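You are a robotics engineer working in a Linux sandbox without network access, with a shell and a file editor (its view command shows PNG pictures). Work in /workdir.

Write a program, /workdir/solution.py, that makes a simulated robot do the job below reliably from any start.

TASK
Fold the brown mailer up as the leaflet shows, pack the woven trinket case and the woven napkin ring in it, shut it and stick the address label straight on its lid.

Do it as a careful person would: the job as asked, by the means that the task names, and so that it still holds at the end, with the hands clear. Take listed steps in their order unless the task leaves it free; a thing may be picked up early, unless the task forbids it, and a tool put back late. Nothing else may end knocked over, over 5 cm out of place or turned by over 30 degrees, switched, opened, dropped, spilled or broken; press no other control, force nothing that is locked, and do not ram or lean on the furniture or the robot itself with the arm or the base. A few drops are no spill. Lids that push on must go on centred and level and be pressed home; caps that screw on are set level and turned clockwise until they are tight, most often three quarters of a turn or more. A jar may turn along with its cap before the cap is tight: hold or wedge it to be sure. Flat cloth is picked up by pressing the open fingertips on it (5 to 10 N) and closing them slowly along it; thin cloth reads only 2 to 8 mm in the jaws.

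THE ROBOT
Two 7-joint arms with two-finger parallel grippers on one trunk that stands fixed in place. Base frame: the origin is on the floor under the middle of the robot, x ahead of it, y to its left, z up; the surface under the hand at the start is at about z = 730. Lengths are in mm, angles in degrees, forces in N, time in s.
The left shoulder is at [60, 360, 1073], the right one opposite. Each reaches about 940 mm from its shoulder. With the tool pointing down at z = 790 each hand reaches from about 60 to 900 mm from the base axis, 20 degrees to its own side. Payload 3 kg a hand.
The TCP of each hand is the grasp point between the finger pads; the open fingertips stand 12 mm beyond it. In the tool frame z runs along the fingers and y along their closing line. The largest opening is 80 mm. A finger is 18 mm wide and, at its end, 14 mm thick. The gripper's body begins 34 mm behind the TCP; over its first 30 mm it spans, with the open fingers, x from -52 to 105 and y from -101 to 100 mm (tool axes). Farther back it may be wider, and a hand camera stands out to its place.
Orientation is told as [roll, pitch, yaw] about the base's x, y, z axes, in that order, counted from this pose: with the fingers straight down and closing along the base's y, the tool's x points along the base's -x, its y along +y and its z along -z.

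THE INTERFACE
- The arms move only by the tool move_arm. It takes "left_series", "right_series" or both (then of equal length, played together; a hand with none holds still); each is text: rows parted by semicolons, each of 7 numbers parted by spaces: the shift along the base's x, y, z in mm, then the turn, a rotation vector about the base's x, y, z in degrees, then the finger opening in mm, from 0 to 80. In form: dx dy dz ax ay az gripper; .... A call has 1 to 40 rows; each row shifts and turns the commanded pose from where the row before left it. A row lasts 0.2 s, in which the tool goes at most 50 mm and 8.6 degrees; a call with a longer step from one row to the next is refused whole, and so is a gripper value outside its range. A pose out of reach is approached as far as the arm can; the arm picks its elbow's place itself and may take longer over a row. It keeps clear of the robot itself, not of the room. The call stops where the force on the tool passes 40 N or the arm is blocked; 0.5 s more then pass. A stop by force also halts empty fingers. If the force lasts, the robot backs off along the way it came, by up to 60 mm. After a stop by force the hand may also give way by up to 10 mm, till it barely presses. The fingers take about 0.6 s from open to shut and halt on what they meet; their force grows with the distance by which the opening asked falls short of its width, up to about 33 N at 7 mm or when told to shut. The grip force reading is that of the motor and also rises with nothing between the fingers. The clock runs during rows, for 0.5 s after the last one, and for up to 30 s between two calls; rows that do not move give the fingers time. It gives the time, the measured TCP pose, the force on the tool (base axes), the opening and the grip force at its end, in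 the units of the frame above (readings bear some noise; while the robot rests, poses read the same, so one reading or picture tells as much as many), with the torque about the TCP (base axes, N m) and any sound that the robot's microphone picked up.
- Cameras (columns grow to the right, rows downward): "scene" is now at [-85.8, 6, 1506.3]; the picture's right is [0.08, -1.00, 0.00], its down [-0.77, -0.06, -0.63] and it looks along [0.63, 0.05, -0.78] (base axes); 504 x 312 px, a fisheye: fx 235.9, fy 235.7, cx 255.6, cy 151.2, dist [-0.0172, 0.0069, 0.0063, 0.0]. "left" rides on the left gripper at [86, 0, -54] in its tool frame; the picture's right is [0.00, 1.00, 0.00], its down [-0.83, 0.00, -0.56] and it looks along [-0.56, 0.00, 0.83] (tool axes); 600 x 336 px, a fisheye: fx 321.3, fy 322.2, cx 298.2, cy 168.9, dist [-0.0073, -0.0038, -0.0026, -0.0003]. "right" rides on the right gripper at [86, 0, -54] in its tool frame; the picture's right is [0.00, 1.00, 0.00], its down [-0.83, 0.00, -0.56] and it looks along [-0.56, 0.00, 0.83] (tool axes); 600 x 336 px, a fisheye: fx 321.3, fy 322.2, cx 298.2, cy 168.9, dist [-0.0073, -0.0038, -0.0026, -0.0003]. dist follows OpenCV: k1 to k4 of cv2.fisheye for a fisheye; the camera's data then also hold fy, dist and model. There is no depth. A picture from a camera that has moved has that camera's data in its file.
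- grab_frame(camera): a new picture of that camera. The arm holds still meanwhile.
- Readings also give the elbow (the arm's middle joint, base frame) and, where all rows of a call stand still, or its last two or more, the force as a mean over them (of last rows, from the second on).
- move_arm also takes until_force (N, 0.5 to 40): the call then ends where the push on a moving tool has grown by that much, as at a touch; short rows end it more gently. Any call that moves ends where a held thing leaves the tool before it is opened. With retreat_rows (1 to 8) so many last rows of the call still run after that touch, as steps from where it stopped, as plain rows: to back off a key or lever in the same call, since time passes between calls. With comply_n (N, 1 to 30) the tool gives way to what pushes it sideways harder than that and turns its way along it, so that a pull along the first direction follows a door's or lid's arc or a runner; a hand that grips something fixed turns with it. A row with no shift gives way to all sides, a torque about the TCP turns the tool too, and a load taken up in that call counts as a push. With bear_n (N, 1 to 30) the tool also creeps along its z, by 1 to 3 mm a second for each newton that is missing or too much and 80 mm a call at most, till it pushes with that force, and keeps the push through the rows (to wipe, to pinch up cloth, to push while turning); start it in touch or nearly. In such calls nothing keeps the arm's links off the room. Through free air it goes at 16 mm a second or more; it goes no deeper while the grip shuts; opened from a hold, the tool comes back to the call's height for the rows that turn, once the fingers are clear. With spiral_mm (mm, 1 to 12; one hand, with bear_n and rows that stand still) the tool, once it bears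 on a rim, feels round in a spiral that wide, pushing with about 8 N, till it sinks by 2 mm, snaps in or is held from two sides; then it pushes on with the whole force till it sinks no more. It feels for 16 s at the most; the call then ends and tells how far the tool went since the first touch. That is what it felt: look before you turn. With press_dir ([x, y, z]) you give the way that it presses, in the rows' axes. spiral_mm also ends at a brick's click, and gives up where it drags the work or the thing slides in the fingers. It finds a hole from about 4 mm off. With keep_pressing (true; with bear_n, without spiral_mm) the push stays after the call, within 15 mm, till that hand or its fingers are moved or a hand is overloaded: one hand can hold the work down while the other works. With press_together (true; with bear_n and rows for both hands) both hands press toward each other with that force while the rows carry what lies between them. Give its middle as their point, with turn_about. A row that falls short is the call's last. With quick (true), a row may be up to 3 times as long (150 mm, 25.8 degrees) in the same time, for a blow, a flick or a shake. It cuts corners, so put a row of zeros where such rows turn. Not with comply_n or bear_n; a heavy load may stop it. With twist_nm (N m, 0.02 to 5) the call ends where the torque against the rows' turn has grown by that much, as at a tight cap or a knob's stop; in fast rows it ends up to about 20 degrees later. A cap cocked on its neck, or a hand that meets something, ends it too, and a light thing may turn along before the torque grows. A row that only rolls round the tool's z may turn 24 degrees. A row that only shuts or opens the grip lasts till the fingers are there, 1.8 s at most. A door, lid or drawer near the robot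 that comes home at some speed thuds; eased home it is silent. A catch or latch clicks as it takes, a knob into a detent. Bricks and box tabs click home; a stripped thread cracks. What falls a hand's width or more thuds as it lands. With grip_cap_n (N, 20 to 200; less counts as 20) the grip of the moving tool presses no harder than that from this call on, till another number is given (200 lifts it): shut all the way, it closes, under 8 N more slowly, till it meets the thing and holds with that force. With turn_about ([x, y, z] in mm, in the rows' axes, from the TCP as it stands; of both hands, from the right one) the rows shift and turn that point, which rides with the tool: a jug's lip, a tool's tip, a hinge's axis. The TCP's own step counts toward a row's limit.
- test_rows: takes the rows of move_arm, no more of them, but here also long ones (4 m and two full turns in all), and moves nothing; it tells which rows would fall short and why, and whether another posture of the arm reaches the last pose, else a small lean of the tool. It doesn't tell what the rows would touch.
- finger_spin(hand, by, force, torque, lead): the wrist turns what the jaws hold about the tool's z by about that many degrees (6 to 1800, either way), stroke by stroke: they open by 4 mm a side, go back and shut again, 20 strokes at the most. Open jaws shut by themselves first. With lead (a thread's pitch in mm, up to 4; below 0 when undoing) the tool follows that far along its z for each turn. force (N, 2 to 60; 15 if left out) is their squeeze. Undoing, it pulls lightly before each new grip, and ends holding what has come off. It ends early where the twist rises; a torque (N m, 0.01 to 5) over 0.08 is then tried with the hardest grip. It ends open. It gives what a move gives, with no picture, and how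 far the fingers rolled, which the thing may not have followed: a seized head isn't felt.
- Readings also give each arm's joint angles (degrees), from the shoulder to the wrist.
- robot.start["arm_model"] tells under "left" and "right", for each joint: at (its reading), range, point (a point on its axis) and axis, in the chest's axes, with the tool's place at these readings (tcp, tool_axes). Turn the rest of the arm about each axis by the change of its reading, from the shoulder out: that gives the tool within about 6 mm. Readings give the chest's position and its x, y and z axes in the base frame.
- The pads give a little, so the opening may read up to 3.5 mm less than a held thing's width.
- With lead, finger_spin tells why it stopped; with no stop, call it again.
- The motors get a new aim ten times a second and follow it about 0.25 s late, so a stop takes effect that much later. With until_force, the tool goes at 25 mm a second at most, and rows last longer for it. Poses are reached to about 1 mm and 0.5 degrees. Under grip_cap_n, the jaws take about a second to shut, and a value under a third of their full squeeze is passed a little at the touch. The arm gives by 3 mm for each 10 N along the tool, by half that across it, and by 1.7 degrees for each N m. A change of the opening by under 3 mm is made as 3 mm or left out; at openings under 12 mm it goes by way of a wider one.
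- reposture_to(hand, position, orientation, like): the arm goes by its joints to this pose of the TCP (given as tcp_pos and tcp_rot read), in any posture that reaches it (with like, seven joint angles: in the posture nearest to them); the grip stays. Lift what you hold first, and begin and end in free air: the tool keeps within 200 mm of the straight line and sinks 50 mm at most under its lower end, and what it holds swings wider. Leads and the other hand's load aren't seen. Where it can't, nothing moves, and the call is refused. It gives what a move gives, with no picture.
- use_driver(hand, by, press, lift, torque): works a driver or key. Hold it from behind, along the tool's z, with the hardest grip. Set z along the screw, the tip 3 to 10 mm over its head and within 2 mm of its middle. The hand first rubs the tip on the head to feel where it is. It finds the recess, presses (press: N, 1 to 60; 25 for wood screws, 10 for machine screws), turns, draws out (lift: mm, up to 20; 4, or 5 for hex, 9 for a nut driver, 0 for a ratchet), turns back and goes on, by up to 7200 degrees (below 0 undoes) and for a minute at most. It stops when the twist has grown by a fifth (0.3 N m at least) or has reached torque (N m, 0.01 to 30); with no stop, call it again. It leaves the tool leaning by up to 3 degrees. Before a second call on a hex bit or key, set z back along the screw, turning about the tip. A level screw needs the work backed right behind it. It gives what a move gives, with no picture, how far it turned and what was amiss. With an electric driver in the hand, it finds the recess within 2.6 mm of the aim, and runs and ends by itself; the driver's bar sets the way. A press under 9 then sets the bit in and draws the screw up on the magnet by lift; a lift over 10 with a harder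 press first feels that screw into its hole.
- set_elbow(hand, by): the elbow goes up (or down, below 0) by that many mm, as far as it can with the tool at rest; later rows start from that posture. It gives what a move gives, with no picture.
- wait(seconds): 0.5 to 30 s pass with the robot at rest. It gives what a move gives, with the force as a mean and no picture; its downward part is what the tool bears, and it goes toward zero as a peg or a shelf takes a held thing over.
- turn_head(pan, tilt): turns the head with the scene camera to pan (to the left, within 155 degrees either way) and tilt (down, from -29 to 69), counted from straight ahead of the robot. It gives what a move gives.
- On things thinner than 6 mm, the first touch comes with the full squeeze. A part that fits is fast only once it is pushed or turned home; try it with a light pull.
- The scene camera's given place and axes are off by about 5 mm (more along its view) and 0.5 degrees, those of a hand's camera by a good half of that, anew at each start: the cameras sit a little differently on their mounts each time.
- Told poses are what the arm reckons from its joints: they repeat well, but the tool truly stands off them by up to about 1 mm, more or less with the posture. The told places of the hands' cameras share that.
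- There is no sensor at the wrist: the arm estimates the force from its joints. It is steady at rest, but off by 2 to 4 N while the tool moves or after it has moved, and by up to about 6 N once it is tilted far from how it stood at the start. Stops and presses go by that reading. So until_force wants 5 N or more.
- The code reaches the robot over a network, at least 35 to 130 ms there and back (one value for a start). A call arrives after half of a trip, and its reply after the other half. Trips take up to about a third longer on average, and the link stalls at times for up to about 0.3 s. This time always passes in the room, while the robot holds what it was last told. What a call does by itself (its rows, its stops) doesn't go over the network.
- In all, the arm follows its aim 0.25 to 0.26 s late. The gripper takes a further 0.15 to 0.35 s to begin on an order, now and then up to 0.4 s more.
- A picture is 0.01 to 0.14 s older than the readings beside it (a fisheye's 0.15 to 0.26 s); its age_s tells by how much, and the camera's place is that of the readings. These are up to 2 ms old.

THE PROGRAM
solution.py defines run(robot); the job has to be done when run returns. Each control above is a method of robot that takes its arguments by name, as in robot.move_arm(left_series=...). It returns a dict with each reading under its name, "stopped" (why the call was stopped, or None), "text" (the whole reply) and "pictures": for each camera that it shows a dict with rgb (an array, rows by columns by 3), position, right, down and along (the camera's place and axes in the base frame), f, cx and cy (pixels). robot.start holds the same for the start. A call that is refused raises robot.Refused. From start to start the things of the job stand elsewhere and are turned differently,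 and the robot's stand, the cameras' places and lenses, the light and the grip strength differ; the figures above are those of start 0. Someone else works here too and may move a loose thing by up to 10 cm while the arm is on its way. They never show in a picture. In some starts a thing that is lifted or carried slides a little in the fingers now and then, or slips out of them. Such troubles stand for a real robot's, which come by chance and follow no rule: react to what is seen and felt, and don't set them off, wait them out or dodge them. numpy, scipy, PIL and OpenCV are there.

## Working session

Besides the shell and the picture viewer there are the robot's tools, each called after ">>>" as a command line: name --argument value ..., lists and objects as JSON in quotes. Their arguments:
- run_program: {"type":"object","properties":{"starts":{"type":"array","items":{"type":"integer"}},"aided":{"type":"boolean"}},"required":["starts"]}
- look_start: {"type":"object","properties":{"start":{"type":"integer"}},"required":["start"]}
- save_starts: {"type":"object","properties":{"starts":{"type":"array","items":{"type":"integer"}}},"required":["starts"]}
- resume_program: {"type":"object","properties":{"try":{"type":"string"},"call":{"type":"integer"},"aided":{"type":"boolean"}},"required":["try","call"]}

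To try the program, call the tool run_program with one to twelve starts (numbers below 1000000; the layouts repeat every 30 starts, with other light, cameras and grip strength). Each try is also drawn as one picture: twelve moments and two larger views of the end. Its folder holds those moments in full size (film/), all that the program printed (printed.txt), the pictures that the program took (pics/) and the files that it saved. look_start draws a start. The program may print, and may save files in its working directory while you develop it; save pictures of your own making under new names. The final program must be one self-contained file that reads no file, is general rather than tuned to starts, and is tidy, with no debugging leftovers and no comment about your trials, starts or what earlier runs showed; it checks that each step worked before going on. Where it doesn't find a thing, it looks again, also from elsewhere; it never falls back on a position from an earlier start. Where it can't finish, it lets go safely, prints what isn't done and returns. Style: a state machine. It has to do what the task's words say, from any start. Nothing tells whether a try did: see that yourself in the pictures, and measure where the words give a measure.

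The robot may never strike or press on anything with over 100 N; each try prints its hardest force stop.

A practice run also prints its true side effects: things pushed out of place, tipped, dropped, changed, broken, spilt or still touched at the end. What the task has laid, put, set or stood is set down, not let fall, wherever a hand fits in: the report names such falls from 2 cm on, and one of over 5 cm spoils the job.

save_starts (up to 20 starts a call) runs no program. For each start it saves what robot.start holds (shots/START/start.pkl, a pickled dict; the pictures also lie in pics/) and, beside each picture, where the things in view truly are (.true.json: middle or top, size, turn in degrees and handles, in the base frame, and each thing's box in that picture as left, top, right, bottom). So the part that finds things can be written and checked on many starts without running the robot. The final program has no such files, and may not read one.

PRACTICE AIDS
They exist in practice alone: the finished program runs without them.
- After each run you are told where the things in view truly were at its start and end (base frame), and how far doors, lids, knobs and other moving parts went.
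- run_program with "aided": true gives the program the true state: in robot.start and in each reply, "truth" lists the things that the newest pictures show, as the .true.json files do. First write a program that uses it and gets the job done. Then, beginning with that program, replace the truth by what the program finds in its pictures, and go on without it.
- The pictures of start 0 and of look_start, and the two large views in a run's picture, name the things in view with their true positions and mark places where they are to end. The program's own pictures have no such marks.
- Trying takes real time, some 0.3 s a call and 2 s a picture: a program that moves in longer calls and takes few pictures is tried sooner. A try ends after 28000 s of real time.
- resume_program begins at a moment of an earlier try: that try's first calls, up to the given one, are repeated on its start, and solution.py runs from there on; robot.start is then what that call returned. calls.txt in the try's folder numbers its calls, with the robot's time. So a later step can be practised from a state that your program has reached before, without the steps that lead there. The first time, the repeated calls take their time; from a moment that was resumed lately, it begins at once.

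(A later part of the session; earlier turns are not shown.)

```bash
cd /workdir; cat fin/p2.py; cat fin/t_scene.py
```

```text
# ---------------------------------------------------------------- seeing

class Shot:
    """A fisheye picture. Its colours are told relative to those of the table top."""

    def __init__(self, camera, picture, mount=None):
        self.camera = camera
        self.mount = np.zeros(6) if mount is None else mount
        self.position = vec(*picture["position"])
        self.axes = np.column_stack([picture["right"], picture["down"], picture["along"]])
        self.focal = vec(picture["f"], picture.get("fy", picture["f"]))
        self.centre = vec(picture["cx"], picture["cy"])
        self.distortion = [*picture.get("dist", (0, 0, 0, 0))][::-1] + [1]
        rgb = np.asarray(picture["rgb"], np.float32)
        self.rgb = rgb / self._table_colour(rgb)

    def _table_colour(self, rgb):
        spots = grid(range(300, 800, 8), range(-480, 480, 8), [TABLE])
        colours = sample(rgb, self.project(spots))
        colours = colours[colours[:, 2] > 0]
        if len(colours) < 50:
            colours = rgb.reshape(-1, 3)
        bright = np.median(colours[colours[:, 2] >= np.percentile(colours[:, 2], 80)], 0)
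        r, g, b = (colours / bright).T
        return np.median(colours[(abs(r - b) < 0.1 * (r + b)) & (g > 0.55)], 0).astype(np.float32)

    def project(self, points, mount=None):
        """Pixels of points in the base frame; mount corrects the camera's told pose."""
        mount = self.mount if mount is None else mount
        local = (np.asarray(points, float) - self.position) @ self.axes - mount[:3]
        local = local @ Rotation.from_rotvec(mount[3:], degrees=True).as_matrix()
        radius = np.hypot(local[..., 0], local[..., 1]) + 1e-9
        angle = np.minimum(np.arctan2(radius, local[..., 2]), 1.4)
        scale = angle * np.polyval(self.distortion, angle ** 2) / radius
        return self.centre + self.focal * local[..., :2] * scale[..., None]

    def in_view(self, pixels, margin=0):
        size = vec(*self.rgb.shape[1::-1]) - 1
        return ((pixels >= margin) & (pixels <= size - margin)).all(-1)

    def top_view(self, xs, ys, height):
        """The picture laid out on a level plane (rows along x), and that plane's points."""
        x, y = np.meshgrid(xs, ys, indexing="ij")
        points = np.dstack([x, y, np.full(x.shape, TABLE + height)])
        return sample(self.rgb, self.project(points), outside=1.0), points[..., :2]

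    def silhouette(self, shape, frame, zoom=1):
        rows, columns = self.rgb.shape[:2]
        mask = np.zeros((rows * zoom, columns * zoom), np.uint8)
        for face in shape.faces:
            outline = self.project(frame.to_base(face)) * zoom
            cv2.fillPoly(mask, [np.round(outline * 16).astype(np.int32)], 1, shift=4)
        return mask


def sample(image, pixels, outside=0.0):
    """Values of an image between its pixels."""
    at = np.moveaxis(pixels[..., ::-1], -1, 0)
    if image.ndim == 2:
        return ndimage.map_coordinates(image, at, order=1, cval=outside, output=np.float32)
    return np.stack([sample(image[..., i], pixels, outside) for i in range(3)], -1)


def contrast(a, b):
    return (a - b) / (a + b + 0.02)


def colour_mask(rgb, colour):
    r, g, b = np.moveaxis(cv2.GaussianBlur(rgb, (0, 0), 0.8), -1, 0)
    red = contrast(r, g) > 0.25
    if colour == "red":
        return red & (r > 0.2)
    if colour == "brown":
        return (contrast(r, b) > 0.11) & (r > 0.2) & (contrast(r, g) > 0.03) & ~red
    return (g < 0.68) & (contrast(2 * g, r + b) > 0.02) & (contrast(r, g) < 0.02)


def brownness(rgb):
    return rgb[..., 0] - rgb[..., 2]


def brightness(rgb):
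    return rgb.mean(-1) / 2


def blobs(mask, closing=0):
    """The filled patches of a mask, the largest first."""
    mask = mask.astype(np.uint8)
    if closing:
        disc = cv2.getStructuringElement(cv2.MORPH_ELLIPSE, (2 * closing + 1,) * 2)
        mask = cv2.morphologyEx(mask, cv2.MORPH_CLOSE, disc)
    outlines = cv2.findContours(mask, cv2.RETR_EXTERNAL, cv2.CHAIN_APPROX_NONE)[0]
    for outline in sorted(outlines, key=cv2.contourArea, reverse=True)[:12]:
        yield cv2.drawContours(np.zeros_like(mask), [outline], -1, 1, -1) > 0


def search(shot, shape, guesses):
    """The rough frame of a brown shape: the best that any of the guesses slides into."""
    brown = colour_mask(shot.rgb, "brown")
    distance = np.minimum(ndimage.distance_transform_edt(~brown), shot.focal[0] / 8)
    points = np.vstack(shape.faces)
    points = points[::max(1, len(points) // 150)]

    def cost(frames):
        pixels = shot.project([frame.to_base(points) for frame in frames])
        seen = shot.in_view(pixels)
        return ((sample(distance, pixels) * seen).sum(1) + 2 * (~seen).sum(1)) / len(points)

    def slide(frame, steps):
        for step in steps:
            for _ in range(8):
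                moves = grid(*[(0, -step, step)] * 2, (0, -step / 3, step / 3))
                frames = [frame.moved(*move) for move in moves]
                best = int(np.argmin(cost(frames)))
                frame = frames[best]
                if best == 0:
                    break
        return frame

    frames = [slide(guess, (30, 12)) for guess in guesses]
    frames = [slide(frames[i], (6, 3)) for i in np.argsort(cost(frames))[:3]]
    return frames[int(np.argmin(cost(frames)))]


def read_edges(shot, shape, frame, reach, channel):
    """Where a shape's silhouette truly runs in a picture, within reach (pixels) of the guess."""
    base = frame.to_base(shape.points)
    pixels = shot.project(base)
    tangents = shot.project(base + shape.directions @ frame.axes.T) - pixels
    normals = tangents[:, ::-1] * (1, -1) / (np.linalg.norm(tangents, axis=1)[:, None] + 1e-9)
    cover = shot.silhouette(shape, frame, zoom=4)
    ahead, behind = (sample(cover, 4 * (pixels + d * normals)) > 0 for d in (0.7, -0.7))
    normals[ahead] *= -1
    keep = (ahead != behind) & shot.in_view(pixels, reach + 3)
    keep &= sample(cover, 4 * (pixels + 4 * normals)) == 0
    pixels, normals = pixels[keep], normals[keep]
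    offsets = np.arange(-reach - 3, reach + 3.1, 0.25)
    profiles = sample(channel(shot.rgb), pixels[:, None] + normals[:, None] * offsets[:, None])
    drops = -ndimage.gaussian_filter1d(profiles, 4, order=1, mode="nearest")[:, 12:-12] * 4
    found = offsets[12:-12][drops.argmax(1)]
    sharp = (drops.max(1) > 0.025) & (abs(found) < reach)
    return shape.points[keep], normals, pixels + normals * found[:, None], sharp


def fit(shots, shape, guess, slack=(15, 15, 6), channel=brownness, calibrate=False):
    """Fit a shape's frame to its edges. Gives the frame and the share of edges that agree.

    slack tells how far the guess may be off. With calibrate the mounts of the cameras are
    fitted too and left in the shots.
    """
    cameras = sorted({shot.camera for shot in shots}) if calibrate else []
    spread = vec(*slack, *(2.5, 2.5, 3, 0.3, 0.3, 0.3) * len(cameras))
    state = np.zeros(len(spread))

    def mount(shot, x):
        return x[3 + 6 * cameras.index(shot.camera):][:6] if calibrate else shot.mount

    def misses(x):
        frame = guess.moved(*x[:3])
        return np.concatenate([
            ((shot.project(frame.to_base(points), mount(shot, x)) - found) * normals).sum(1)
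            for shot, (points, normals, found, _) in zip(shots, readings)])

    for reach in (14, 8, 4, 3):
        readings = [read_edges(shot, shape, guess.moved(*state[:3]), reach, channel)
                    for shot in shots]
        sharp = np.concatenate([reading[3] for reading in readings])
        if sharp.sum() < 12:
            return guess, 0.0
        for _ in range(4):
            miss = misses(state)
            slopes = np.array([(misses(state + d) - miss) / 0.01
                               for d in np.eye(len(state)) * 0.01])
            weighted = slopes * sharp / (1 + (miss / (reach / 4)) ** 2) / 2
            state = state - np.linalg.solve(weighted @ slopes.T + np.diag(spread ** -2),
                                            weighted @ miss + state / spread ** 2)
        for shot in shots:
            shot.mount = mount(shot, state)
    return guess.moved(*state[:3]), float((sharp & (abs(misses(state)) < 1.5)).mean())


def front_edge(shot, xs, ys):
    """x of the table's front edge: the farthest clear step down to the darker floor, or None."""
    view, _ = shot.top_view(xs, ys, 0)
    slopes = ndimage.gaussian_filter1d(view[..., 2], 1.5, axis=0, order=1, mode="nearest")
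    slopes[ndimage.binary_dilation(colour_mask(view, "brown") | (view == 1).all(-1),
                                   iterations=4)] = np.nan
    slope = np.array([np.nanmedian(row) if np.isfinite(row).sum() > 15 else 0 for row in slopes])
    peaks = (slope == ndimage.maximum_filter1d(slope, 7)) & (slope > max(0.012, slope.max() / 2))
    return float(xs[peaks].max()) if peaks.any() else None


def left_end(shot, edge):
    """y of the table's left end, which shows as a faint straight step."""
    ys = np.arange(400, 780, 4.0)
    view, _ = shot.top_view(np.arange(edge + 120, edge + 430, 4.0), ys, 0)
    slopes = ndimage.gaussian_filter1d(view.mean(-1), 1.5, order=1, mode="nearest")
    return float(ys[abs(np.median(slopes, 0)).argmax()])


def find_thing(shot, thing, xs, ys, base=0.0):
    """(x, y) of a round thing of its colour and size within the given ranges, or None."""
    view, points = shot.top_view(xs, ys, base + thing.height / 2)
    cell = xs[1] - xs[0]
    for blob in blobs(colour_mask(view, thing.colour), closing=round(5 / cell)):
        hull = cv2.convexHull(points[blob].astype(np.float32))
        width, length = sorted(cv2.minAreaRect(hull)[1])
        if 1.3 < width / thing.radius < 2.7 and length / thing.radius < 3.8:
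            moments = cv2.moments(hull)
            return vec(moments["m10"], moments["m01"]) / moments["m00"]
    return None


def find_label(shot, xs, ys):
    """The label's frame (v from its free end into the feeder): white with dark on three sides."""
    view, points = shot.top_view(xs, ys, LABEL_W)
    light = np.clip((view[..., 1] - 0.55) / 0.3, 0, 1).astype(np.float32)
    reach = np.arange(-120, 121, xs[1] - xs[0])
    offsets = grid(reach, reach, [0])
    best, found = 0.72, None
    for yaw in range(0, 360, 6):
        u, v, _ = (offsets @ Frame(0, 0, yaw).axes).T
        label = (abs(u) < 30) & (abs(v) < 40)
        rim = (abs(u) < 56) & (v > -14) & (v < 66) & ~label
        top = (abs(u) < 56) & (v >= 66) & (v < 98)
        kernel = label / label.sum() - 0.7 * rim / rim.sum() - 0.3 * top / top.sum()
        scores = cv2.filter2D(light, -1, kernel.reshape(len(reach), -1).astype(np.float32))
        at = np.unravel_index(scores.argmax(), scores.shape)
        if scores[at] > best:
            best, found = scores[at], Frame(*points[at], yaw)
    return found


def find_leaflet(shot, edge, mailer):
    """(x of its foot, y of its middle), from the brown drawings on it; None if unseen."""
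    view, points = shot.top_view(np.arange(edge + 330, edge + 560, 4.0),
                                 np.arange(-500, 500, 4.0), 0)
    on_mailer = ndimage.binary_dilation(shot.silhouette(BLANK, mailer), iterations=5)
    pixels = shot.project(np.dstack([points, np.full(view.shape[:2], TABLE)]))
    drawn = colour_mask(view, "brown") & (sample(on_mailer.astype(np.uint8), pixels) == 0)
    drawn = points[ndimage.binary_opening(drawn, iterations=2)]
    if len(drawn) < 100:
        return None
    return np.percentile(drawn[:, 0], 2) - 35, np.percentile(drawn[:, 1], (2, 98)).mean()

import sys,json,glob,pickle,time
exec(open('/workdir/fin/p1.py').read()+open('/workdir/fin/p2.py').read())
sys.path.insert(0,'/workdir/dev')
from cam import load
np.set_printoptions(precision=0,suppress=True,linewidth=200)
def truth(n):
    T={}
    for f in glob.glob(f'/workdir/shots/{n}/pics/*.true.json'):
        for t in json.load(open(f))['things']: T[t['name']]=t
    return T
FR=lambda t:Frame(*t['centre'][:2],t['yaw'])
if __name__=='__main__':
  out={}
  for n in range(30):
    T=truth(n); t0=time.time(); s=Shot('scene',load(f'/workdir/shots/{n}/pics/000_scene.png'))
    e=front_edge(s,np.arange(195,560,2.),np.arange(-380,380,4.)); st=0
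    xs,ys=np.arange(e-10,e+520,2.),np.arange(-600,600,2.)
    m=search(s,BLANK,[Frame(e+220,0,a).moved(0,-50) for a in range(0,360,20)]); m2,q=fit([s],BLANK,m)
    it=[find_thing(s,k,xs,ys) for k in(CASE,RING)]
    it=[None if p is None else p-T[k]['centre'][:2] for p,k in zip(it,('woven trinket case','woven napkin ring'))]
    l=find_label(s,xs[::2],ys[::2]); lf=find_leaflet(s,e,m2); le=left_end(s,e)
    print('%2d edge %d %.3f left %d'%(n,e,st,le),FR(T['brown mailer']).offset(m),FR(T['brown mailer']).offset(m2),'%.2f'%q,*it,'lab',l and FR(T['address label']).offset(l),'leaf',lf and vec(lf[0]-e,lf[1]),T.get('leaflet',{}).get('centre',''),'%.1fs'%(time.time()-t0))
    for cam in('left','right'):
        h=Shot(cam,load(f'/workdir/shots/{n}/pics/000_{cam}.png')); l2=find_label(h,xs[::2],ys[::2])
        if l2: l3,q=fit([h],LABEL,l2,channel=brightness); print('        ',cam,'label',FR(T['address label']).offset(l2),np.array2string(FR(T['address label']).offset(l3),precision=1),'%.2f'%q,end='')
        it=[find_thing(h,k,xs,ys) for k in(CASE,RING)]; print('  ',*[None if p is None else p-T[k]['centre'][:2] for p,k in zip(it,('woven trinket case','woven napkin ring'))],end='')
    print()
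    out[n]=(e,le,lf)
  pickle.dump(out,open('/workdir/fin/scene.pkl','wb'))
```

```bash
cd /workdir/dev; cat lib1.py; cat sB.py
```

```text
import numpy as np, cv2, math, json, pickle, time, builtins, os, sys
from scipy.spatial.transform import Rotation as Rot
_log=open('log.txt','w') if 'runs' in os.getcwd() else sys.stdout
def print(*a,**k):
    builtins.print(*a,**k,file=_log); _log.flush()
np.set_printoptions(precision=1,suppress=True)
L,R='left','right'
R0=np.diag([-1.,1.,-1.])
def V(*a): return np.array(a,float)
def rpy(r=0,p=0,y=0): return Rot.from_euler('xyz',[r,p,y],degrees=True).as_matrix()@R0
def rot(axis,deg):
    a=np.asarray(axis,float); return Rot.from_rotvec(a/np.linalg.norm(a)*math.radians(deg)).as_matrix()
def sin(d): return math.sin(math.radians(d))
def cos(d): return math.cos(math.radians(d))
U,Vv,W=np.eye(3)
def hand(cam,lean=0,to=None):
    """fingers down, camera toward cam (angle from +u, or vector), body leaned toward `to`"""
    x=V(cos(cam),sin(cam),0) if np.isscalar(cam) else np.asarray(cam,float)
    M=np.column_stack([x,np.cross(-W,x),-W])
    if lean: M=rot(np.cross(W,V(cos(to),sin(to),0) if np.isscalar(to) else to),lean)@M
    return M
def at(p,M,c=(0,0,12.3),g=None): return (np.asarray(p,float)-M@np.asarray(c,float),M,g)
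def low(M): return V(-9*np.sign(round(M[2,0],3)),0,12.3)
SHT={'brown mailer ':'','right ':'R','left ':'L',' wall':'','wall ':'','lid wing':'wing','tuck flap':'tuck',' ear':'Ear'}
def short(n):
    for a,c in SHT.items(): n=n.replace(a,c)
    return n
class Abort(Exception): pass
class Bot:
    strict=True
    def __init__(s,robot):
        s.r=robot; s.last=robot.start; s.p={};s.R={};s.g={}; s.T={}; s.fresh=set(); s.n=0
        for h in(L,R): s.sync(h); s.g[h]=min(80,max(0,s.last[h+'_finger_gap']))
        s.take(s.last); s.M=np.eye(3); s.o=V(0,0,730)
    def take(s,rep):
        s.last={**s.last,**rep}; s.fresh=set()
        for t in rep.get('truth') or []: s.T[t['name']]=t; s.fresh.add(t['name'])
        s.extra=[l for l in rep['text'].split('\n') if not l.startswith(('clock','left_','right_','chest','head pan','stops so far','left joints allow','right joints allow'))]
        return rep
    def frame(s,x=None,y=None,yaw=None):
        if x is None: m=s.T['brown mailer']; x,y,yaw=m['centre'][0],m['centre'][1],m['yaw']
        s.o=V(x,y,730); s.M=rot(W,yaw)
    def sync(s,h): s.p[h]=np.array(s.last[h+'_tcp_pos'],float); s.R[h]=rpy(*s.last[h+'_tcp_rot'])
    def pos(s,h): return s.M.T@(np.array(s.last[h+'_tcp_pos'],float)-s.o)
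    def cmd(s,h): return s.M.T@(s.p[h]-s.o)
    def ori(s,h): return s.M.T@s.R[h]
    def force(s,h): return s.M.T@np.array(s.last[h+'_wrist_force'],float)
    def ang(s,n):
        for k,t in s.T.items():
            if short(k)==n: return t['now']
    def path(s,h,wps,step,ang):
        out=[];p,M,g=s.p[h],s.R[h],s.g[h]
        for w in wps:
            w=tuple(w)+(None,)*(3-len(w))
            p1=p if w[0] is None else s.o+s.M@np.array(w[0],float); M1=M if w[1] is None else s.M@w[1]; g=g if w[2] is None else w[2]
            rv=Rot.from_matrix(M1@M.T).as_rotvec()
            n=max(1,int(math.ceil(max(np.linalg.norm(p1-p)/step,np.degrees(np.linalg.norm(rv))/ang)-1e-6)))
            for i in range(1,n+1): out.append((p+(p1-p)*i/n,Rot.from_rotvec(rv*i/n).as_matrix()@M,g))
            p,M=p1,M1
        return out
    def mv(s,left=None,right=None,step=45,ang=8,**kw):
        paths={h:s.path(h,w,step,ang) for h,w in((L,left),(R,right)) if w}
        n=max(len(v) for v in paths.values())
        paths={h:v+[v[-1]]*(n-len(v)) for h,v in paths.items()}
        for k in range(0,n,40):
            args={}
            for h,v in paths.items():
                rows=[]
                for p,M,g in v[k:k+40]:
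                    d=p-s.p[h]; a=Rot.from_matrix(M@s.R[h].T).as_rotvec(degrees=True)
                    rows.append(' '.join('%.3f'%x for x in [*d,*a,g])); s.p[h],s.R[h],s.g[h]=p,M,g
                args[h+'_series']='; '.join(rows)
            s.take(s.r.move_arm(**args,**kw)); s.n+=1
            if s.extra and not(kw.get('until_force') and s.last['stopped'] and 'limit' not in s.last['stopped']): print('   !!',[l[:230] for l in s.extra],*[np.array(s.last[h+'_joint angles']) for h in paths])
            reset=any('measured one' in l or 'out of reach' in l for l in s.extra)
            if kw.get('bear_n') and not s.last['stopped']:
                for h in paths: s.sync(h)
            elif s.last['stopped'] and not kw.get('until_force'):
                for h in(L,R): s.sync(h)
            elif reset or s.last['stopped']:
                for h in paths: s.sync(h)
            for h in paths:
                e=np.linalg.norm(s.cmd(h)-s.pos(h))
                if e>13 and not kw.get('bear_n'): print('   !! off',h,s.cmd(h),s.pos(h),s.last[h+'_joint angles'])
            if s.strict and (any('out of reach' in l for l in s.extra) or 'limit' in (s.last['stopped'] or '')): s.S('ABORT'); raise Abort()
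            if s.last['stopped']: break
        return s.last
    def test(s,left=None,right=None):
        paths={h:s.path(h,w,3000,60) for h,w in((L,left),(R,right)) if w}; n=max(len(v) for v in paths.values()); args={}
        for h,v in paths.items():
            p,M=s.p[h],s.R[h]; r=[]
            for q,N,g in v+[v[-1]]*(n-len(v)):
                r.append(' '.join('%.3f'%x for x in [*(q-p),*Rot.from_matrix(N@M.T).as_rotvec(degrees=True),g])); p,M=q,N
            args[h+'_series']='; '.join(r)
        t=s.r.test_rows(**args)['text']
        return 'ok' if t.startswith('every') else t.replace(' hand would fall short','').replace('the arm would meet','meets').replace(' (1 is at the shoulder)','')[:110]
    def go(s,h,*wps,**kw): return s.mv(**{h:list(wps)},**kw)
    def by(s,h,d,**kw): return s.go(h,(s.cmd(h)+np.asarray(d,float),),**kw)
    def bear(s,h,n,rows=6,**kw):
        s.go(h,*[(None,)]*rows,bear_n=n,keep_pressing=True,**kw)
    def off(s,h,d=(0,0,25)):
        s.by(h,d); s.sync(h)
    def pic(s,cam): s.n+=1; return s.take(s.r.grab_frame(camera=cam))['pictures'][cam]
    def wait(s,t): s.n+=1; return s.take(s.r.wait(seconds=t))
    def S(s,tag='',hs=(L,R),th=1.5):
        m=s.T.get('brown mailer')
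        print('%d t%.0f'%(s.n,s.last['clock']),tag,*['%s%s F%s'%(h[0],s.pos(h),np.round(s.force(h)).astype(int)) for h in hs],'|',*([*[int(x) for x in m['centre']],int(m['yaw']),m['tilt'],'' if 'brown mailer' in s.fresh else '(old)'] if m else []),' '.join('%s=%.0f'%(short(n),t['now']) if abs(t['now'])>8 else '%s=%.1f'%(short(n),t['now']) for n,t in sorted(s.T.items()) if 'now' in t and n in s.fresh and abs(t['now'])>th))
    def J(s): print('   J',*[np.round(s.last[h+'_joint angles']).astype(int) for h in(L,R)],'elb',*[np.round(s.last[h+'_elbow']).astype(int) for h in(L,R)])
def run(robot):
    try: main(Bot(robot))
    except Abort: print('aborted')
HB=V(0,51.5,1.4)
def dirn(phi): return V(0,-cos(phi),sin(phi))
def stageB(b,work,u=-68,snap=lambda *a:0):
    G=lambda lean:hand(180,lean,180); Mr=lambda rho,lean=10:rot(U,rho)@G(lean)
    MH=hand(72,26,50); ph=V(40,101,2.8)
    b.mv([at((u,-120,120),Mr(18,-8),g=80)],[at(ph+V(100,0,150),hand(0),g=0),at(ph+V(0,0,60),MH,low(MH))])
    def push(phi,r):
        lean=np.interp(phi,[20,75],[-8,8]); return at(HB+V(u,0,0)+dirn(phi)*r,Mr(18,lean),V(0,-40,12.3)+G(lean).T@W*14)
    b.mv([push(0,170)],[at(ph+V(0,0,8),MH,low(MH))],step=25)
    b.go(R,at(ph-V(0,0,3),MH,low(MH)),until_force=6); b.bear(R,18); b.S('held'); b.J(); snap('held')
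    b.go(L,push(0,153),until_force=5,step=3); b.S('touch')
    b.go(L,*[push(p,158) for p in(0,2,4,6,9,12,16,20,25,30)],*[push(p,159) for p in range(35,76,5)]); b.S('70'); snap('70')
    grip=lambda phi,rho,r=130:at(HB+V(u,0,0)+dirn(phi)*103+dirn(90-rho)*(r-103),Mr(rho))
    b.go(L,grip(90,0),step=10,ang=5); b.S('90'); b.J(); snap('90')
    b.go(L,(None,None,0)); b.S('pinch'); print(b.last['left_finger_gap']); snap('pinch')
    b.off(R,(0,15,20)); b.go(R,at((100,170,60),MH),at((280,100,170),hand(30,10,20)))
    b.go(L,*[grip(p,90-p,129) for p in(95,100,105,110,115,120,125,130,135,139,143)]); b.S('140'); snap('140')
    b.wait(6); b.S('hold')
    b.go(L,*[grip(p,90-p,130) for p in range(140,94,-5)],grip(90,0,132),grip(82,8,133)); b.S('82')
    b.frame(*work)
    b.go(L,grip(82,8,133),step=20); b.S('moved'); b.J()
    b.go(L,grip(77,13,130),*[grip(p,p/5.5,128.5) for p in range(70,-1,-5)]); b.S('flat'); b.J(); snap('flat')
```

```bash
cd /workdir/dev; cat sC.py
```

```text
def side_hand(s,cam,lean=0,to=0):
    return hand(cam,lean,to) if s>0 else hand(180-cam,lean,180-to)
def fing(M,d,g,z=12.3,y=7):
    """point of the finger that lies toward d"""
    return V(0,np.sign(M[:,1]@np.asarray(d,float))*(g/2+y),z)
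def frontear(b,h,s,snap,top=120):
    m=V(s,1,1); M=side_hand(s,0,20,0); c=fing(M,Vv,80)
    P=lambda a,r=32,w=26:at(m*V(90+r*cos(a),-51.5+r*sin(a),w),M,c)
    b.go(h,at(m*V(150,-85,110),M,c,80),at(m*V(124,-82,26),M,c)); snap('fe0')
    b.go(h,*[P(a) for a in range(-40,41,20)],*[P(a) for a in np.linspace(60,top,4)],P(127),P(134),step=10); b.S('fe132')
    b.wait(5)
    b.go(h,*[P(a) for a in(100,80,60)],at(m*V(135,-25,30),M,c),step=15); b.S('out'); snap('out')
def backear(b,h,s,snap,back=77,g=36):
    m=V(s,1,1); y=np.sign(side_hand(s,0)[1,1])
    def P(a,rad=33,w=27):
        M=side_hand(s,np.interp(a,[0,50,100],[0,-28,-45]),36,np.interp(a,[25,100],[0,-20]))
        return at(m*(V(90,51.5+w/math.tan(math.radians(back)),w)+V(cos(a),-sin(a),0)*rad),M,V(0,y*(g/2+7),12.3),g)
    p=P(-30,42); d=m*V(45,0,10)
    b.go(h,(p[0]+d,p[1],g)); snap('be')
    b.go(h,p,P(-15,36),*[P(e) for e in range(0,101,15)],P(100),step=10); b.S('be100'); snap('be100')
    M=side_hand(s,-80,12,-50); Q=lambda u,v,w=27:at(m*V(u,v,w),M,g=0)
    b.go(h,P(70),P(40),(P(40)[0]+m*V(45,0,10),),Q(165,20,32)); b.S('turn'); snap('turn')
    b.go(h,Q(140,20),Q(105,18),step=12); b.S('q0'); snap('q0')
    for q in((88,22),(80,28),(75,34),(73,39)):
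        b.go(h,Q(*q),step=6); b.S('q'); snap('q')
    b.wait(5); b.S('held')
    b.go(h,Q(85,24),Q(105,18),Q(150,18),step=20); b.S('out'); snap('out')
def takeover(b,h,s,snap,v0,u=70):
    o=L if h==R else R; M=side_hand(s,0,10,0); P=lambda u,w,g=None:(V(s*u,v0,w),M,g)
    b.go(h,P(130,120,40),P(u+10,95)); b.go(h,P(u,39),step=20); b.go(h,(None,None,0)); b.by(h,(0,0,-2.5)); b.S('pinch %.1f'%b.last[h+'_finger_gap'])
    b.go(o,(None,None,40)); b.by(o,(-s*12,0,70)); b.S('free')
def palmhold(b,h,s,snap,v0,u=83):
    o=L if h==R else R; M=rot(U,-4)@side_hand(s,0,4,0)
    P=lambda v,w,g=None,u=u:(V(s*u,v0+v,w),M,g)
    b.go(h,P(0,120,46,150),P(16,100),P(16,40)); b.S('above'); snap('above')
    b.go(h,P(16,29),P(8,28.5),P(0,27.5),step=3); b.S('drag')
    b.go(h,P(0,37,41),P(13,37),P(13,28),step=4); b.S('press')
    b.go(h,P(7,26.7),P(0,24.5),step=3); b.S('drag')
    b.go(h,(None,None,0)); b.S('pinch %.1f'%b.last[h+'_finger_gap']); snap('pinch')
    b.go(o,(None,None,40)); b.by(o,(-s*12,0,70)); b.S('free')
def sidewall(b,h,s,snap,v0=-10):
    m=V(s,1,1)
    M=side_hand(s,-90); f=lambda g:fing(M,-s*U,g,y=0)
    b.go(h,at(m*V(235,v0,110),M,f(50),50),at(m*V(230,v0,50),M,f(50)),at(m*V(205,v0,50),M,f(50))); b.S('turned'); snap('turned')
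    P=lambda u,w,g=50:at(m*V(u,v0,w),M,f(g),g)
    b.go(h,P(180,55),P(160,70),P(138,86),P(115,95),step=10); b.S('vert'); snap('vert')
    b.go(h,P(95,98),P(75,92),step=8); b.S('r1'); snap('r1')
    b.go(h,P(60,80,70),P(52,64,70),step=8); b.S('r2'); snap('r2')
    b.go(h,P(49,50,70),P(50,35,66),step=5); b.S('r3'); snap('r3')
    b.go(h,P(56,26,56),P(66,22,38),step=5); b.S('r4'); snap('r4')
    b.go(h,P(76,20,22),step=5); b.S('r5'); snap('r5')

def liftflap(b,h,s,snap):
    o=L if h==R else R; m=V(s,1,1); M=side_hand(s,0,25,0); c=V(-9,0,12.3)
    p,N=b.cmd(o),b.ori(o); piv=m*V(-93.3,0,0); v1=-15
    tilt=lambda a:(piv+rot(Vv,-s*a)@(p-piv),rot(Vv,-s*a)@N)
    b.go(h,at(m*V(250,v1,90),M,c,0))
    b.mv(**{o:[tilt(a) for a in(1.5,3,4.5,6,7.5,9)],h:[at(m*V(230,v1,12),M,c)]},step=15); b.S('lift'); snap('lift')
    b.go(h,at(m*V(203,v1,12),M,c),step=8); b.S('under')
    b.go(o,*[tilt(a) for a in(7.5,6,4.5,3,1.5,0)]); b.S('down'); snap('down')
    b.go(h,*[at(m*V(93.3+r*cos(a),v1,1.4+r*sin(a)),M,c) for a,r in((10,104),(20,100),(35,97),(50,95),(65,95),(78,95),(86,95))],step=10); b.S('up'); snap('up')
    b.go(h,at(m*V(170,v1,105),M,c),at(m*V(220,v1,120),M,c))
HF=V(0,-51.5,1.4)
def hold(s,u=70,w=37,roll=4,lean=10,g=None):
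    return (HF+rot(U,roll)@V(s*u,0,w-1.4),rot(U,roll)@side_hand(s,0,lean,0),g)
def takeover(b,h,s,snap,u=70):
    o=L if h==R else R
    b.go(h,hold(s,130,120,g=40),hold(s,u+10,95)); b.go(h,hold(s,u,39),step=20); b.go(h,(None,None,0)); b.by(h,(0,0,-2.5)); b.S('pinch %.1f'%b.last[h+'_finger_gap'])
    b.go(o,(None,None,40)); b.by(o,(-s*12,0,70)); b.S('free')
def pushback(b,h,s,snap):
    def P(phi,r,g=None,u=50):
        T=rot(U,(phi-90)*0.6); return at(HB+V(s*u,r*cos(phi),r*sin(phi)),T@side_hand(s,0),g=g)
    b.go(h,P(80,200,70,190),P(72,235,70,150),P(70,235)); b.go(h,P(70,174),step=25); b.S('astride'); snap('astride')
    b.go(h,*[P(a,174) for a in(80,90,98,104)]); b.S('pushed'); snap('pushed')
    b.go(h,P(85,174),P(82,235),P(82,235,u=150)); b.S('left')
def clickside(b,h,s,snap):
    M=side_hand(s,-90)
    def P(w,g,u=89.9,v=-10): return at((s*u,v,w),M,g=g)
    n='R' if s>0 else 'L'
    def S(t):
        a=[b.ang(k) for k in(n+'outer',n+'top',n+'inner','back','front')]
        tab=93.3+57*cos(a[0])+6.8*cos(a[0]+a[1])+58.1*cos(sum(a[:3])); z=1.4+57*sin(a[0])+6.8*sin(a[0]+a[1])+58.1*sin(sum(a[:3]))
        print(b.n,t,'gap %.1f %.1f'%(b.last[h+'_finger_gap'],b.last[h+'_grasp_force']),b.pos(h),b.force(h),a,'tab %.1f %.1f'%(tab,z))
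        return 'click' in b.last['text']
    b.go(h,*[P(19,0)]*4); S('shut')
    for k in range(4):
        b.go(h,*[P(w,0) for w in(15,11,8,6,6)])
        if S('press'): break
        b.go(h,*[P(6,13)]*6)
        if S('ease'): break
    b.go(h,*[P(6,13)]*4); S('more')
    b.go(h,*[P(19,30)]*4); S('open')
    b.by(h,(0,0,70)); b.S('up')
def clickside(b,h,s,snap,gaps=(9.5,10,9),pre=False):
    M=side_hand(s,-90)
    def P(w,g,u=89.9,v=-10): return at((s*u,v,w),M,g=g)
    n='R' if s>0 else 'L'
    def S(t):
        a=[b.ang(k) for k in(n+'outer',n+'top',n+'inner','back','front')]
        tab=93.3+57*cos(a[0])+6.8*cos(a[0]+a[1])+58.1*cos(sum(a[:3])); z=1.4+57*sin(a[0])+6.8*sin(a[0]+a[1])+58.1*sin(sum(a[:3]))
        print(b.n,t,'gap %.1f %.1f'%(b.last[h+'_finger_gap'],b.last[h+'_grasp_force']),b.pos(h),b.force(h),a,'tab %.1f %.1f'%(tab,z))
        return 'click' in b.last['text']
    if pre:
        b.go(h,*[P(19,32,86)]*3,P(16,32,86)); S('open')
        b.go(h,*[(None,)]*15,bear_n=28); S('prefold')
        b.go(h,P(20,32,86),P(20,22,87),P(20,22,87)); S('22')
    done=False
    for g in gaps:
        b.go(h,*[P(19,g)]*5,P(16,g)); S('g%.1f'%g)
        for k in range(3):
            b.go(h,*[(None,)]*8,bear_n=28)
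            done=S('press')
            if done: break
        if done: break
        b.go(h,P(20,g),P(20,18),P(20,18),P(20,18))
    b.go(h,*[(None,)]*5,bear_n=25); S('more')
    b.go(h,P(19,g),*[P(19,30)]*3); S('open')
    b.by(h,(0,0,70)); b.S('up')
    if not done: raise Abort()
```

```bash
cd /workdir/dev; cat sD.py; cat sE.py; cat e52.py
```

```text
def wingpose(s,g,u=58,z=95,v=None,vh=53,lam=58):
    M=rot(W,3*s)@side_hand(s,0,lam,0)
    return at((s*u,(vh+2 if v is None else v)-max(g,6)/2,z),M,g=g)
def wingin(b,h,s,snap,vh=53.5,lam=58,g=40,zp=95):
    m=V(s,1,1); M=rot(W,3*s)@side_hand(s,0,lam,0); c=fing(M,-Vv,g)
    P=lambda a,r=34:at(m*V(82+r*cos(a),vh-r*sin(a),np.interp(a,[30,100],[106,zp+5])),M,c,g)
    p=P(-32,40)
    wps=[(p[0]+m*V(70,0,60),side_hand(s,0,30,0),g),(p[0]+m*V(50,0,10),M,g),p]
    b.go(h,*wps); b.S('behind'); snap('behind')
    b.go(h,*[P(a) for a in(-15,0,15,30,45,60,75,90,105,118)],step=10); b.S('118'); snap('118')
    b.go(h,*[wingpose(s,0)]*5); b.S('pinch %.1f'%b.last[h+'_finger_gap']); snap('pinch')
def wingout(b,h,s,snap):
    Q=lambda *a,**k:wingpose(s,*a,**k)
    b.go(h,Q(15,v=58),Q(25,v=62),Q(32,v=62),Q(32,62,v=60),Q(32,75,99,v=60),Q(32,110,105,v=60),Q(32,150,135,v=60),step=15); b.S('out'); snap('out')
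def tucksweep(b,h,s,snap,vh=53.5,zh=158,u=10,g=44):
    M0=side_hand(s,0); H=V(s*u,vh,zh); y=np.sign(M0[1,1])*-1
    T=lambda a,r,c:at(H+rot(U,a)@V(0,1.4,r),M0,V(0,y*(g/2+c),12.3),g)
    p=T(-25,44,14)
    wps=[(p[0]+V(s*120,0,20),M0,g),(p[0]+V(0,0,10),),p]
    b.go(h,*wps); b.S('behind'); snap('behind')
    b.go(h,*[T(a,42,14) for a in(-10,0,10,20,30,45,60,75,90)],step=8); b.S('90'); snap('90')
    b.go(h,T(105,30,0),T(120,33,0),T(135,36,0),T(145,37,0),step=8); b.S('145'); snap('145')
    b.go(h,*[at((s*u,vh-5,126),M0,g=0)]*5); b.S('pinch %.1f'%b.last[h+'_finger_gap']); snap('pinch')
def palmon(b,h,s,snap,vh=53.5,u=10):
    M0=side_hand(s,0); E=lambda v,z,g:at((s*u,v-g/2,z),M0,g=g)
    b.go(h,E(62,126,30),E(70,126,50),E(76,126,70),*[E(vh+25,126,80)]*3,E(vh+25,117,80),step=8)
    b.go(h,E(vh+25,113,80),E(vh+25,110,80),step=3); b.S('palm')
def shutlid(b,h,s,snap,vh=53.5,u=10):
    M0=side_hand(s,0); E=lambda v,z,g:at((s*u,v-g/2,z),M0,g=g); z0=b.cmd(h)[2]-12.3
    palm=lambda t:E(vh+25-99.7*sin(t),z0-99.7*(1-cos(t)),80)
    tip=lambda t,g,d=2,r=48:E(vh-r*sin(t)+1.4*cos(t),58.4+r*cos(t)+1.4*sin(t)-d,g)
    def S(t): b.S(t+' g%.0f'%b.last[h+'_finger_gap'],hs=[h]); snap(t)
    b.go(h,*[palm(t) for t in range(0,16,3)]); S('15')
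    b.go(h,*[palm(t) for t in range(18,31,3)]); S('30')
    b.go(h,*[tip(t,g) for t,g in((33,76),(36,72),(39,68),(42,64),(45,60))]); S('45')
    b.go(h,*[tip(t,g) for t,g in((47,56),(49,52),(51,48),(53,45),(55,45),(55,45))]); S('55')
    b.go(h,*[tip(t,g) for t,g in((58,45),(61,48),(64,48),(67,51),(70,51),(73,51))]); S('73')
    b.go(h,*[tip(73,g) for g in(58,65,72,80,80,80)]); S('wide')
    b.go(h,*[tip(t,80,3) for t in(76,79,82,85,88,90)]); S('90')
    b.go(h,tip(90,80,5),tip(90,80,7)); S('press')
    b.wait(3); S('wait')
    b.by(h,(0,0,12),step=3); S('eased')
    b.by(h,(0,0,70),step=10); S('up')
def edgepose(s,t,d=0,vh=53.5,u=20,g=None):
    r=101.2-d
    return at((s*u,vh-r*sin(t),58.4+r*cos(t)),side_hand(s,0),g=g)
def tipson(b,h,s,snap,vh=53.5,u=10):
    M0=side_hand(s,0); E=lambda v,z,g:at((s*u,v-g/2,z),M0,g=g)
    b.go(h,E(62,126,30),E(68,126,50),E(70,126,70),*[E(70,126,78)]*2,E(70,175,78),step=25)
    b.go(h,*[edgepose(s,0,-12,g=0)]*4,edgepose(s,0,0),edgepose(s,0,3),step=8); b.S('on edge')
def guide(s,v,z=72,u=48,yaw=-30,lam=42):
    M=side_hand(s,yaw,lam,yaw); return at((s*u,v,z),M,V(0,np.sign(M[1,1])*14,12.3),0)
def shutlid(b,h,s,snap):
    o=L if h==R else R
    def S(t): b.S(t); snap(t)
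    P=lambda t,d=3:edgepose(s,t,d)
    b.go(o,guide(-s,-110,130,130),guide(-s,-85,76))
    b.go(h,*[P(t) for t in range(0,31,3)]); S('30')
    b.go(h,*[P(t) for t in range(33,55,3)]); S('54')
    b.go(o,guide(-s,-65),guide(-s,-42),step=5); S('guided')
    b.go(h,*[P(t,2) for t in range(56,69,2)]); S('68')
    b.go(o,guide(-s,-80,76),guide(-s,-110,110,130)); S('away')
    b.go(h,*[P(t,1) for t in range(70,91,2)]); S('90')
    b.by(h,(0,0,-4),step=2); S('press')
    b.wait(4); S('wait')
    b.by(h,(0,0,12),step=3); S('eased')
    b.by(h,(0,0,70),step=10); S('up')
def tuckpinch(b,h,s,snap,vh=53.5,zh=158,u=10,g=44):
    M0=side_hand(s,0); H=V(s*u,vh,zh); y=np.sign(M0[1,1])*-1
    T=lambda a,r,c:at(H+rot(U,a)@V(0,1.4,r),M0,V(0,y*(g/2+c),12.3),g)
    b.go(h,T(105,30,0),T(120,33,0),T(135,36,0),T(145,37,0),step=8); b.S('145'); snap('145')
    b.go(h,*[at((s*u,vh-2,125),M0,g=0)]*5); b.S('pinch %.1f'%b.last[h+'_finger_gap']); snap('pinch')
    b.wait(3)
def shutlid(b,h,s,snap,vh=53.5,u=10,r=64.5,rho=24):
    M0=side_hand(s,0); y=np.sign(M0[1,1]); H=V(s*u,vh,58.4)
    def G(t,p,g,d=0): return at(H+rot(U,t)@V(0,1.4,r)-V(0,0,d),rot(U,p)@M0,V(0,y*max(g,7)/2,12.3),g)
    def lead(w): return [(a[0],a[1],c[2]) for a,c in zip(w,w[1:]+w[-1:])]
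    def S(t): b.S(t+' g%.0f'%b.last[h+'_finger_gap'],hs=[h]); snap(t)
    b.go(h,*[G(t,t,0) for t in range(0,rho+1,3)]); S('24'); b.J()
    b.go(h,*lead([G(t,rho,g) for t,g in((25,0),(26,13),(27,16),(29,19),(31,22),(33,25),(36,28),(39,31),(42,34),(45,34))])); S('45')
    b.go(h,*[G(t,rho,34) for t in range(47,58,2)]); S('57')
    b.go(h,*[G(t,rho,34) for t in range(59,70,2)]); S('69')
    b.go(h,*lead([G(69+i*0.7,p,g) for i,(p,g) in enumerate(((24,34),(21,38),(18,42),(15,46),(12,50),(9,54),(6,58),(3,62),(0,62)))])); S('75')
    b.go(h,*[G(t,0,62,1) for t in range(76,91,2)]); S('90')
    b.by(h,(0,0,-4),step=2); S('press')
    b.wait(4); S('wait')
    b.by(h,(0,0,12),step=3); S('eased')
    b.by(h,(0,0,70),step=10); S('up')
def claw(s,e,g,vh=53.5,u=10,gg=None): return at((s*u,vh+1.4-max(g,7)/2,158-e),side_hand(s,0),g=g if gg is None else gg)
def tuckease(b,h,s,snap):
    b.go(h,*[claw(s,e,g,gg=gg) for e,g,gg in((32,16,25),(28,20,32),(23,26,38),(18,32,44),(13,38,44),(7,44,44),(7,44,44))]); b.S('eased %.1f'%b.last[h+'_finger_gap']); snap('eased')
def tuckpinch(b,h,s,snap):
    b.go(h,*[claw(s,e,g,gg=gg) for e,g,gg in((7,44,40),(8,42,37),(10,40,34),(13,37,31),(16,34,31),(18,31,31))]); b.S('18'); snap('18')
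    b.go(h,*[claw(s,e,g,gg=gg) for e,g,gg in((18,31,27),(20,29,24),(22,27,21),(24,24,18),(27,21,18),(29,18,18))]); b.S('29'); snap('29')
    b.go(h,*[claw(s,e,g,gg=0) for e,g in((30,16),(31,12),(32,8),(33,7),(33,7))]); b.S('pinch %.1f'%b.last[h+'_finger_gap']); snap('pinch')
    b.wait(3)
def lidpose(s,t,p,g,d=0,gg=None,vh=53.5,u=10,r=68.7):
    M0=side_hand(s,0)
    return at(V(s*u,vh,58.4-d)+rot(U,t)@V(0,1.4,r),rot(U,p)@M0,V(0,np.sign(M0[1,1])*max(g,7)/2,12.3),g if gg is None else gg)
def lead(w): return [(a[0],a[1],c[2]) for a,c in zip(w,w[1:]+w[-1:])]
def tuckease(b,h,s,snap):
    b.go(h,*lead([lidpose(s,0,p,g) for p,g in((0,16),(-5,20),(-10,24),(-15,28),(-20,31),(-25,34),(-30,37),(-35,40),(-40,40),(-44,40),(-44,40))])); b.S('eased %.1f'%b.last[h+'_finger_gap']); b.J(); snap('eased')
def shutlid(b,h,s,snap,dl=38,g=31):
    G=lambda *a,**k:lidpose(s,*a,**k)
    def S(t): b.S(t+' g%.1f/%.0f'%(b.last[h+'_finger_gap'],b.last[h+'_grasp_force']),hs=[h]); snap(t)
    b.go(h,*lead([G(0,-44,40),G(0,-42,37),G(0,-40,34),G(0,-dl,g),G(0,-dl,g),G(0,-dl,g)])); S('grip')
    b.go(h,*[G(t,t-dl,g) for t in range(0,31,3)]); S('30')
    b.go(h,*[G(t,t-dl,g) for t in range(33,55,3)]); S('54')
    b.go(h,*[G(t,t-dl,g) for t in range(56,67,2)]); S('66'); b.J()
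    b.go(h,*lead([G(66+i*0.8,p,gg) for i,(p,gg) in enumerate(((28,g),(25,35),(22,38),(18,42),(14,46),(10,50),(6,54),(3,58),(0,62),(0,62)))])); S('75')
    b.go(h,*[G(t,0,62,1) for t in range(76,91,2)]); S('90')
    b.by(h,(0,0,-4),step=2); S('press')
    b.wait(4); S('wait')
    b.by(h,(0,0,12),step=3); S('eased')
    b.by(h,(0,0,70),step=10); S('up')
def tuckwedge(b,h,s,snap,vh=53.5,zh=158,u=10):
    M0=side_hand(s,0); H=V(s*u,vh,zh); y=np.sign(M0[1,1])*-1
    F=lambda a,d,p,g:at(H+rot(U,a)@V(0,1.4,d),rot(U,p)@M0,V(0,y*g/2,12.3),g)
    b.go(h,*lead([F(*x) for x in((90,28,0,44),(93,28,-7,44),(96,28,-14,44),(99,28,-21,44),(102,27,-28,41),(105,27,-35,38),(107,27,-40,38))]),*[lidpose(s,0,-41,37)]*2); b.S('wedge %.1f'%b.last[h+'_finger_gap']); snap('wedge')
def wingback(b,h,s,snap,vh=53.5):
    M=side_hand(s,-45,45,-45); c=fing(M,-Vv,50,y=0)
    P=lambda u,d,z=108:at((s*u,vh-d,z),M,c,50)
    b.go(h,P(125,75,130),P(85,72)); b.go(h,P(62,66),P(57,50),P(58,40),step=12); b.S('hook'); b.J(); snap('hook')
    b.go(h,P(72,40),step=4); b.S('pulled'); snap('pulled')
    b.go(h,P(70,52),P(80,70,115),P(160,80,150),step=20); b.S('off')
def shutlid(b,h,s,snap,dl=39,g=33):
    G=lambda *a,**k:lidpose(s,*a,**k)
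    def S(t): b.S(t+' g%.1f/%.0f'%(b.last[h+'_finger_gap'],b.last[h+'_grasp_force']),hs=[h]); snap(t)
    b.go(h,*lead([G(0,-41,37),G(2,-38,35),*[G(t,t-dl,g) for t in range(4,31,3)]])); S('30')
    b.go(h,*[G(t,t-dl,g) for t in range(33,55,3)]); S('54')
    b.go(h,*[G(t,t-dl,g) for t in range(56,69,2)]); S('68'); b.J()
    b.go(h,*lead([G(68+i*0.8,p,gg) for i,(p,gg) in enumerate(((29,g),(25,36),(22,39),(18,42),(14,46),(10,50),(6,54),(3,58),(0,62),(0,62)))])); S('75')
    b.go(h,*[G(t,0,62,1) for t in range(76,91,2)]); S('90')
    b.by(h,(0,0,-5),step=2); S('press')
    b.wait(6); S('wait')
    b.by(h,(0,0,12),step=3); S('eased')
    b.by(h,(0,0,70),step=10); S('up')
def LS(b,t,cam=None):
    if cam: b.pic(cam)
    m=b.T.get('address label',{}); b.S(t); print('    label',m.get('centre'),m.get('yaw'),m.get('tilt'),m.get('size'),m.get('foot_top_z'),'address label' in b.fresh,'gap',b.last['right_finger_gap'],b.extra)
def picklabel(b,h,s,lam=48):
    M=rot(U,lam)@side_hand(s,0); P=lambda v,z,g=None:at((0,v,z),M,g=g)
    w=[P(-90,150,40),P(-50,95),P(-32,80),P(-22,77)]
    print(b.test(**{h:w}))
    b.go(h,*w[:2]); b.J(); b.go(h,*w[2:],step=10); LS(b,'astride',h)
    b.go(h,P(-22,77,0)); LS(b,'pinch',h)
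    b.go(h,P(-22,82),P(-20,92),P(-14,108),step=4); LS(b,'peel',h)
    b.go(h,P(-5,125),P(0,160),step=8); LS(b,'up',h)
def laylabel(b,h,s,u=25,lam=48,free=60,vfar=43.7,zl=58):
    o=L if h==R else R
    M=rot(U,lam)@side_hand(s,0); P=lambda v,z,g=None:at((u,v,z),M,g=g)
    N=hand(90,22,90); Q=lambda v,z,g=None:at((u,v,z),N,low(N),g=g)
    ch=lambda hh,c:vfar-math.sqrt(c*c-hh*hh)
    b.mv(**{h:[P(ch(40,free),zl+60)],o:[at((-s*120,110,170),N,g=16)]})
    b.go(h,P(ch(42,free),zl+44),step=8); LS(b,'near',o)
    b.go(h,P(ch(40,free),zl+40),P(ch(33,free-.2),zl+33),P(ch(26,free-.5),zl+26),step=4); LS(b,'touch',o)
    b.go(h,P(ch(19,free-1),zl+19),P(ch(13,free-1.6),zl+13),step=4); LS(b,'flat',o)
    w=[Q(90,zl+30),Q(42,zl+10)]
    print(b.test(**{o:w+[Q(40,zl)]}))
    b.go(o,*w); LS(b,'above',o)
    b.go(o,Q(40,zl+2),step=4); b.bear(o,8,5); LS(b,'pressed',o)
    v0=ch(13,free-1.6); y=rot(U,lam)@Vv
    b.go(h,*[(P(v0,zl+13)[0]+y*g/2,M,12) for g in(2,6,10,12,12)]); LS(b,'open',o)
    p=b.cmd(h)
    b.go(h,(p+V(0,-6,1),),(p+V(0,-12,2),),step=2); LS(b,'back12',o)
    b.go(h,(p+V(0,-30,4),),step=3); LS(b,'back30',o)
    b.go(h,(p+V(0,-50,30),),(p+V(s*150,-50,80),),step=30); LS(b,'away',o)
    b.by(o,(0,5,30)); LS(b,'off',o)
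def cagepose(pose,corner,cam,slack,z):
    x,y,yaw=pose; T=rot(W,yaw); M=hand(cam); N=T.T@M
    half=9*np.abs(N[:,0])+14*np.abs(N[:,1])
    p=V(x,y,z)+T@(V(*corner,0)*(V(137.5,53,0)+half+slack))
    return at(p,M,g=0)
def main(b):
    b.frame(0,0,0); b.strict=False
    B=lambda:V(*b.T['brown mailer']['centre'][:2],b.T['brown mailer']['yaw'])
    def look(t):
        b.pic('scene'); print(t,B(),'z',[round(b.pos(h)[2]-12.3,1) for h in(L,R)],[b.force(h) for h in(L,R)],b.last['clock'],{short(n):t['now'] for n,t in b.T.items() if abs(t.get('now',0))>1})
    def stroke(goal,clear,step):
        p0=B(); goal=V(*goal); goal[2]=p0[2]+(goal[2]-p0[2]+180)%360-180
        mid=(p0[2]+goal[2])/2
        cl=max([(a,c) for a in(1,-1) for c in(1,-1)],key=lambda c:(rot(W,mid)@V(c[0]*150,c[1]*67,0))[1])
        cs={L:cl,R:(-cl[0],-cl[1])}; cam={L:90,R:-90}
        b.mv(*[[cagepose(p0,cs[h],cam[h],12,100),cagepose(p0,cs[h],cam[h],12,8)] for h in(L,R)]); b.J()
        z={}
        for h in(L,R):
            b.go(h,cagepose(p0,cs[h],cam[h],12,-4),until_force=6); z[h]=b.pos(h)[2]-12.3; print(h,'touch',z[h],b.force(h)); z[h]=max(z[h],0)*0+clear
        b.mv(*[[cagepose(p0,cs[h],cam[h],s,z[h]) for s in(12,12,9,6,3,2)] for h in(L,R)]); look('in')
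        n=int(max(np.linalg.norm(goal[:2]-p0[:2]),abs(goal[2]-p0[2])*2.9)/step/2)+1
        for a,c in((0,.5),(.5,1)):
            b.mv(*[[cagepose(p0+(goal-p0)*t,cs[h],cam[h],2,z[h]) for t in np.linspace(a,c,n+1)[1:]] for h in(L,R)]); look('want %s'%(p0+(goal-p0)*c))
        b.mv(*[[cagepose(goal,cs[h],cam[h],10,4),cagepose(goal,cs[h],cam[h],10,100)] for h in(L,R)]); look('out')
    p=B()
    if p[0]>600:
        stroke((570,10,0),0.8,10); stroke((480,-10,-90),0.8,15); stroke((450,10,-100),0.2,10)
    else:
        stroke((440,0,-90),0.8,10); stroke((480,-20,-80),1.3,10); stroke((430,0,-90),0,10)
```

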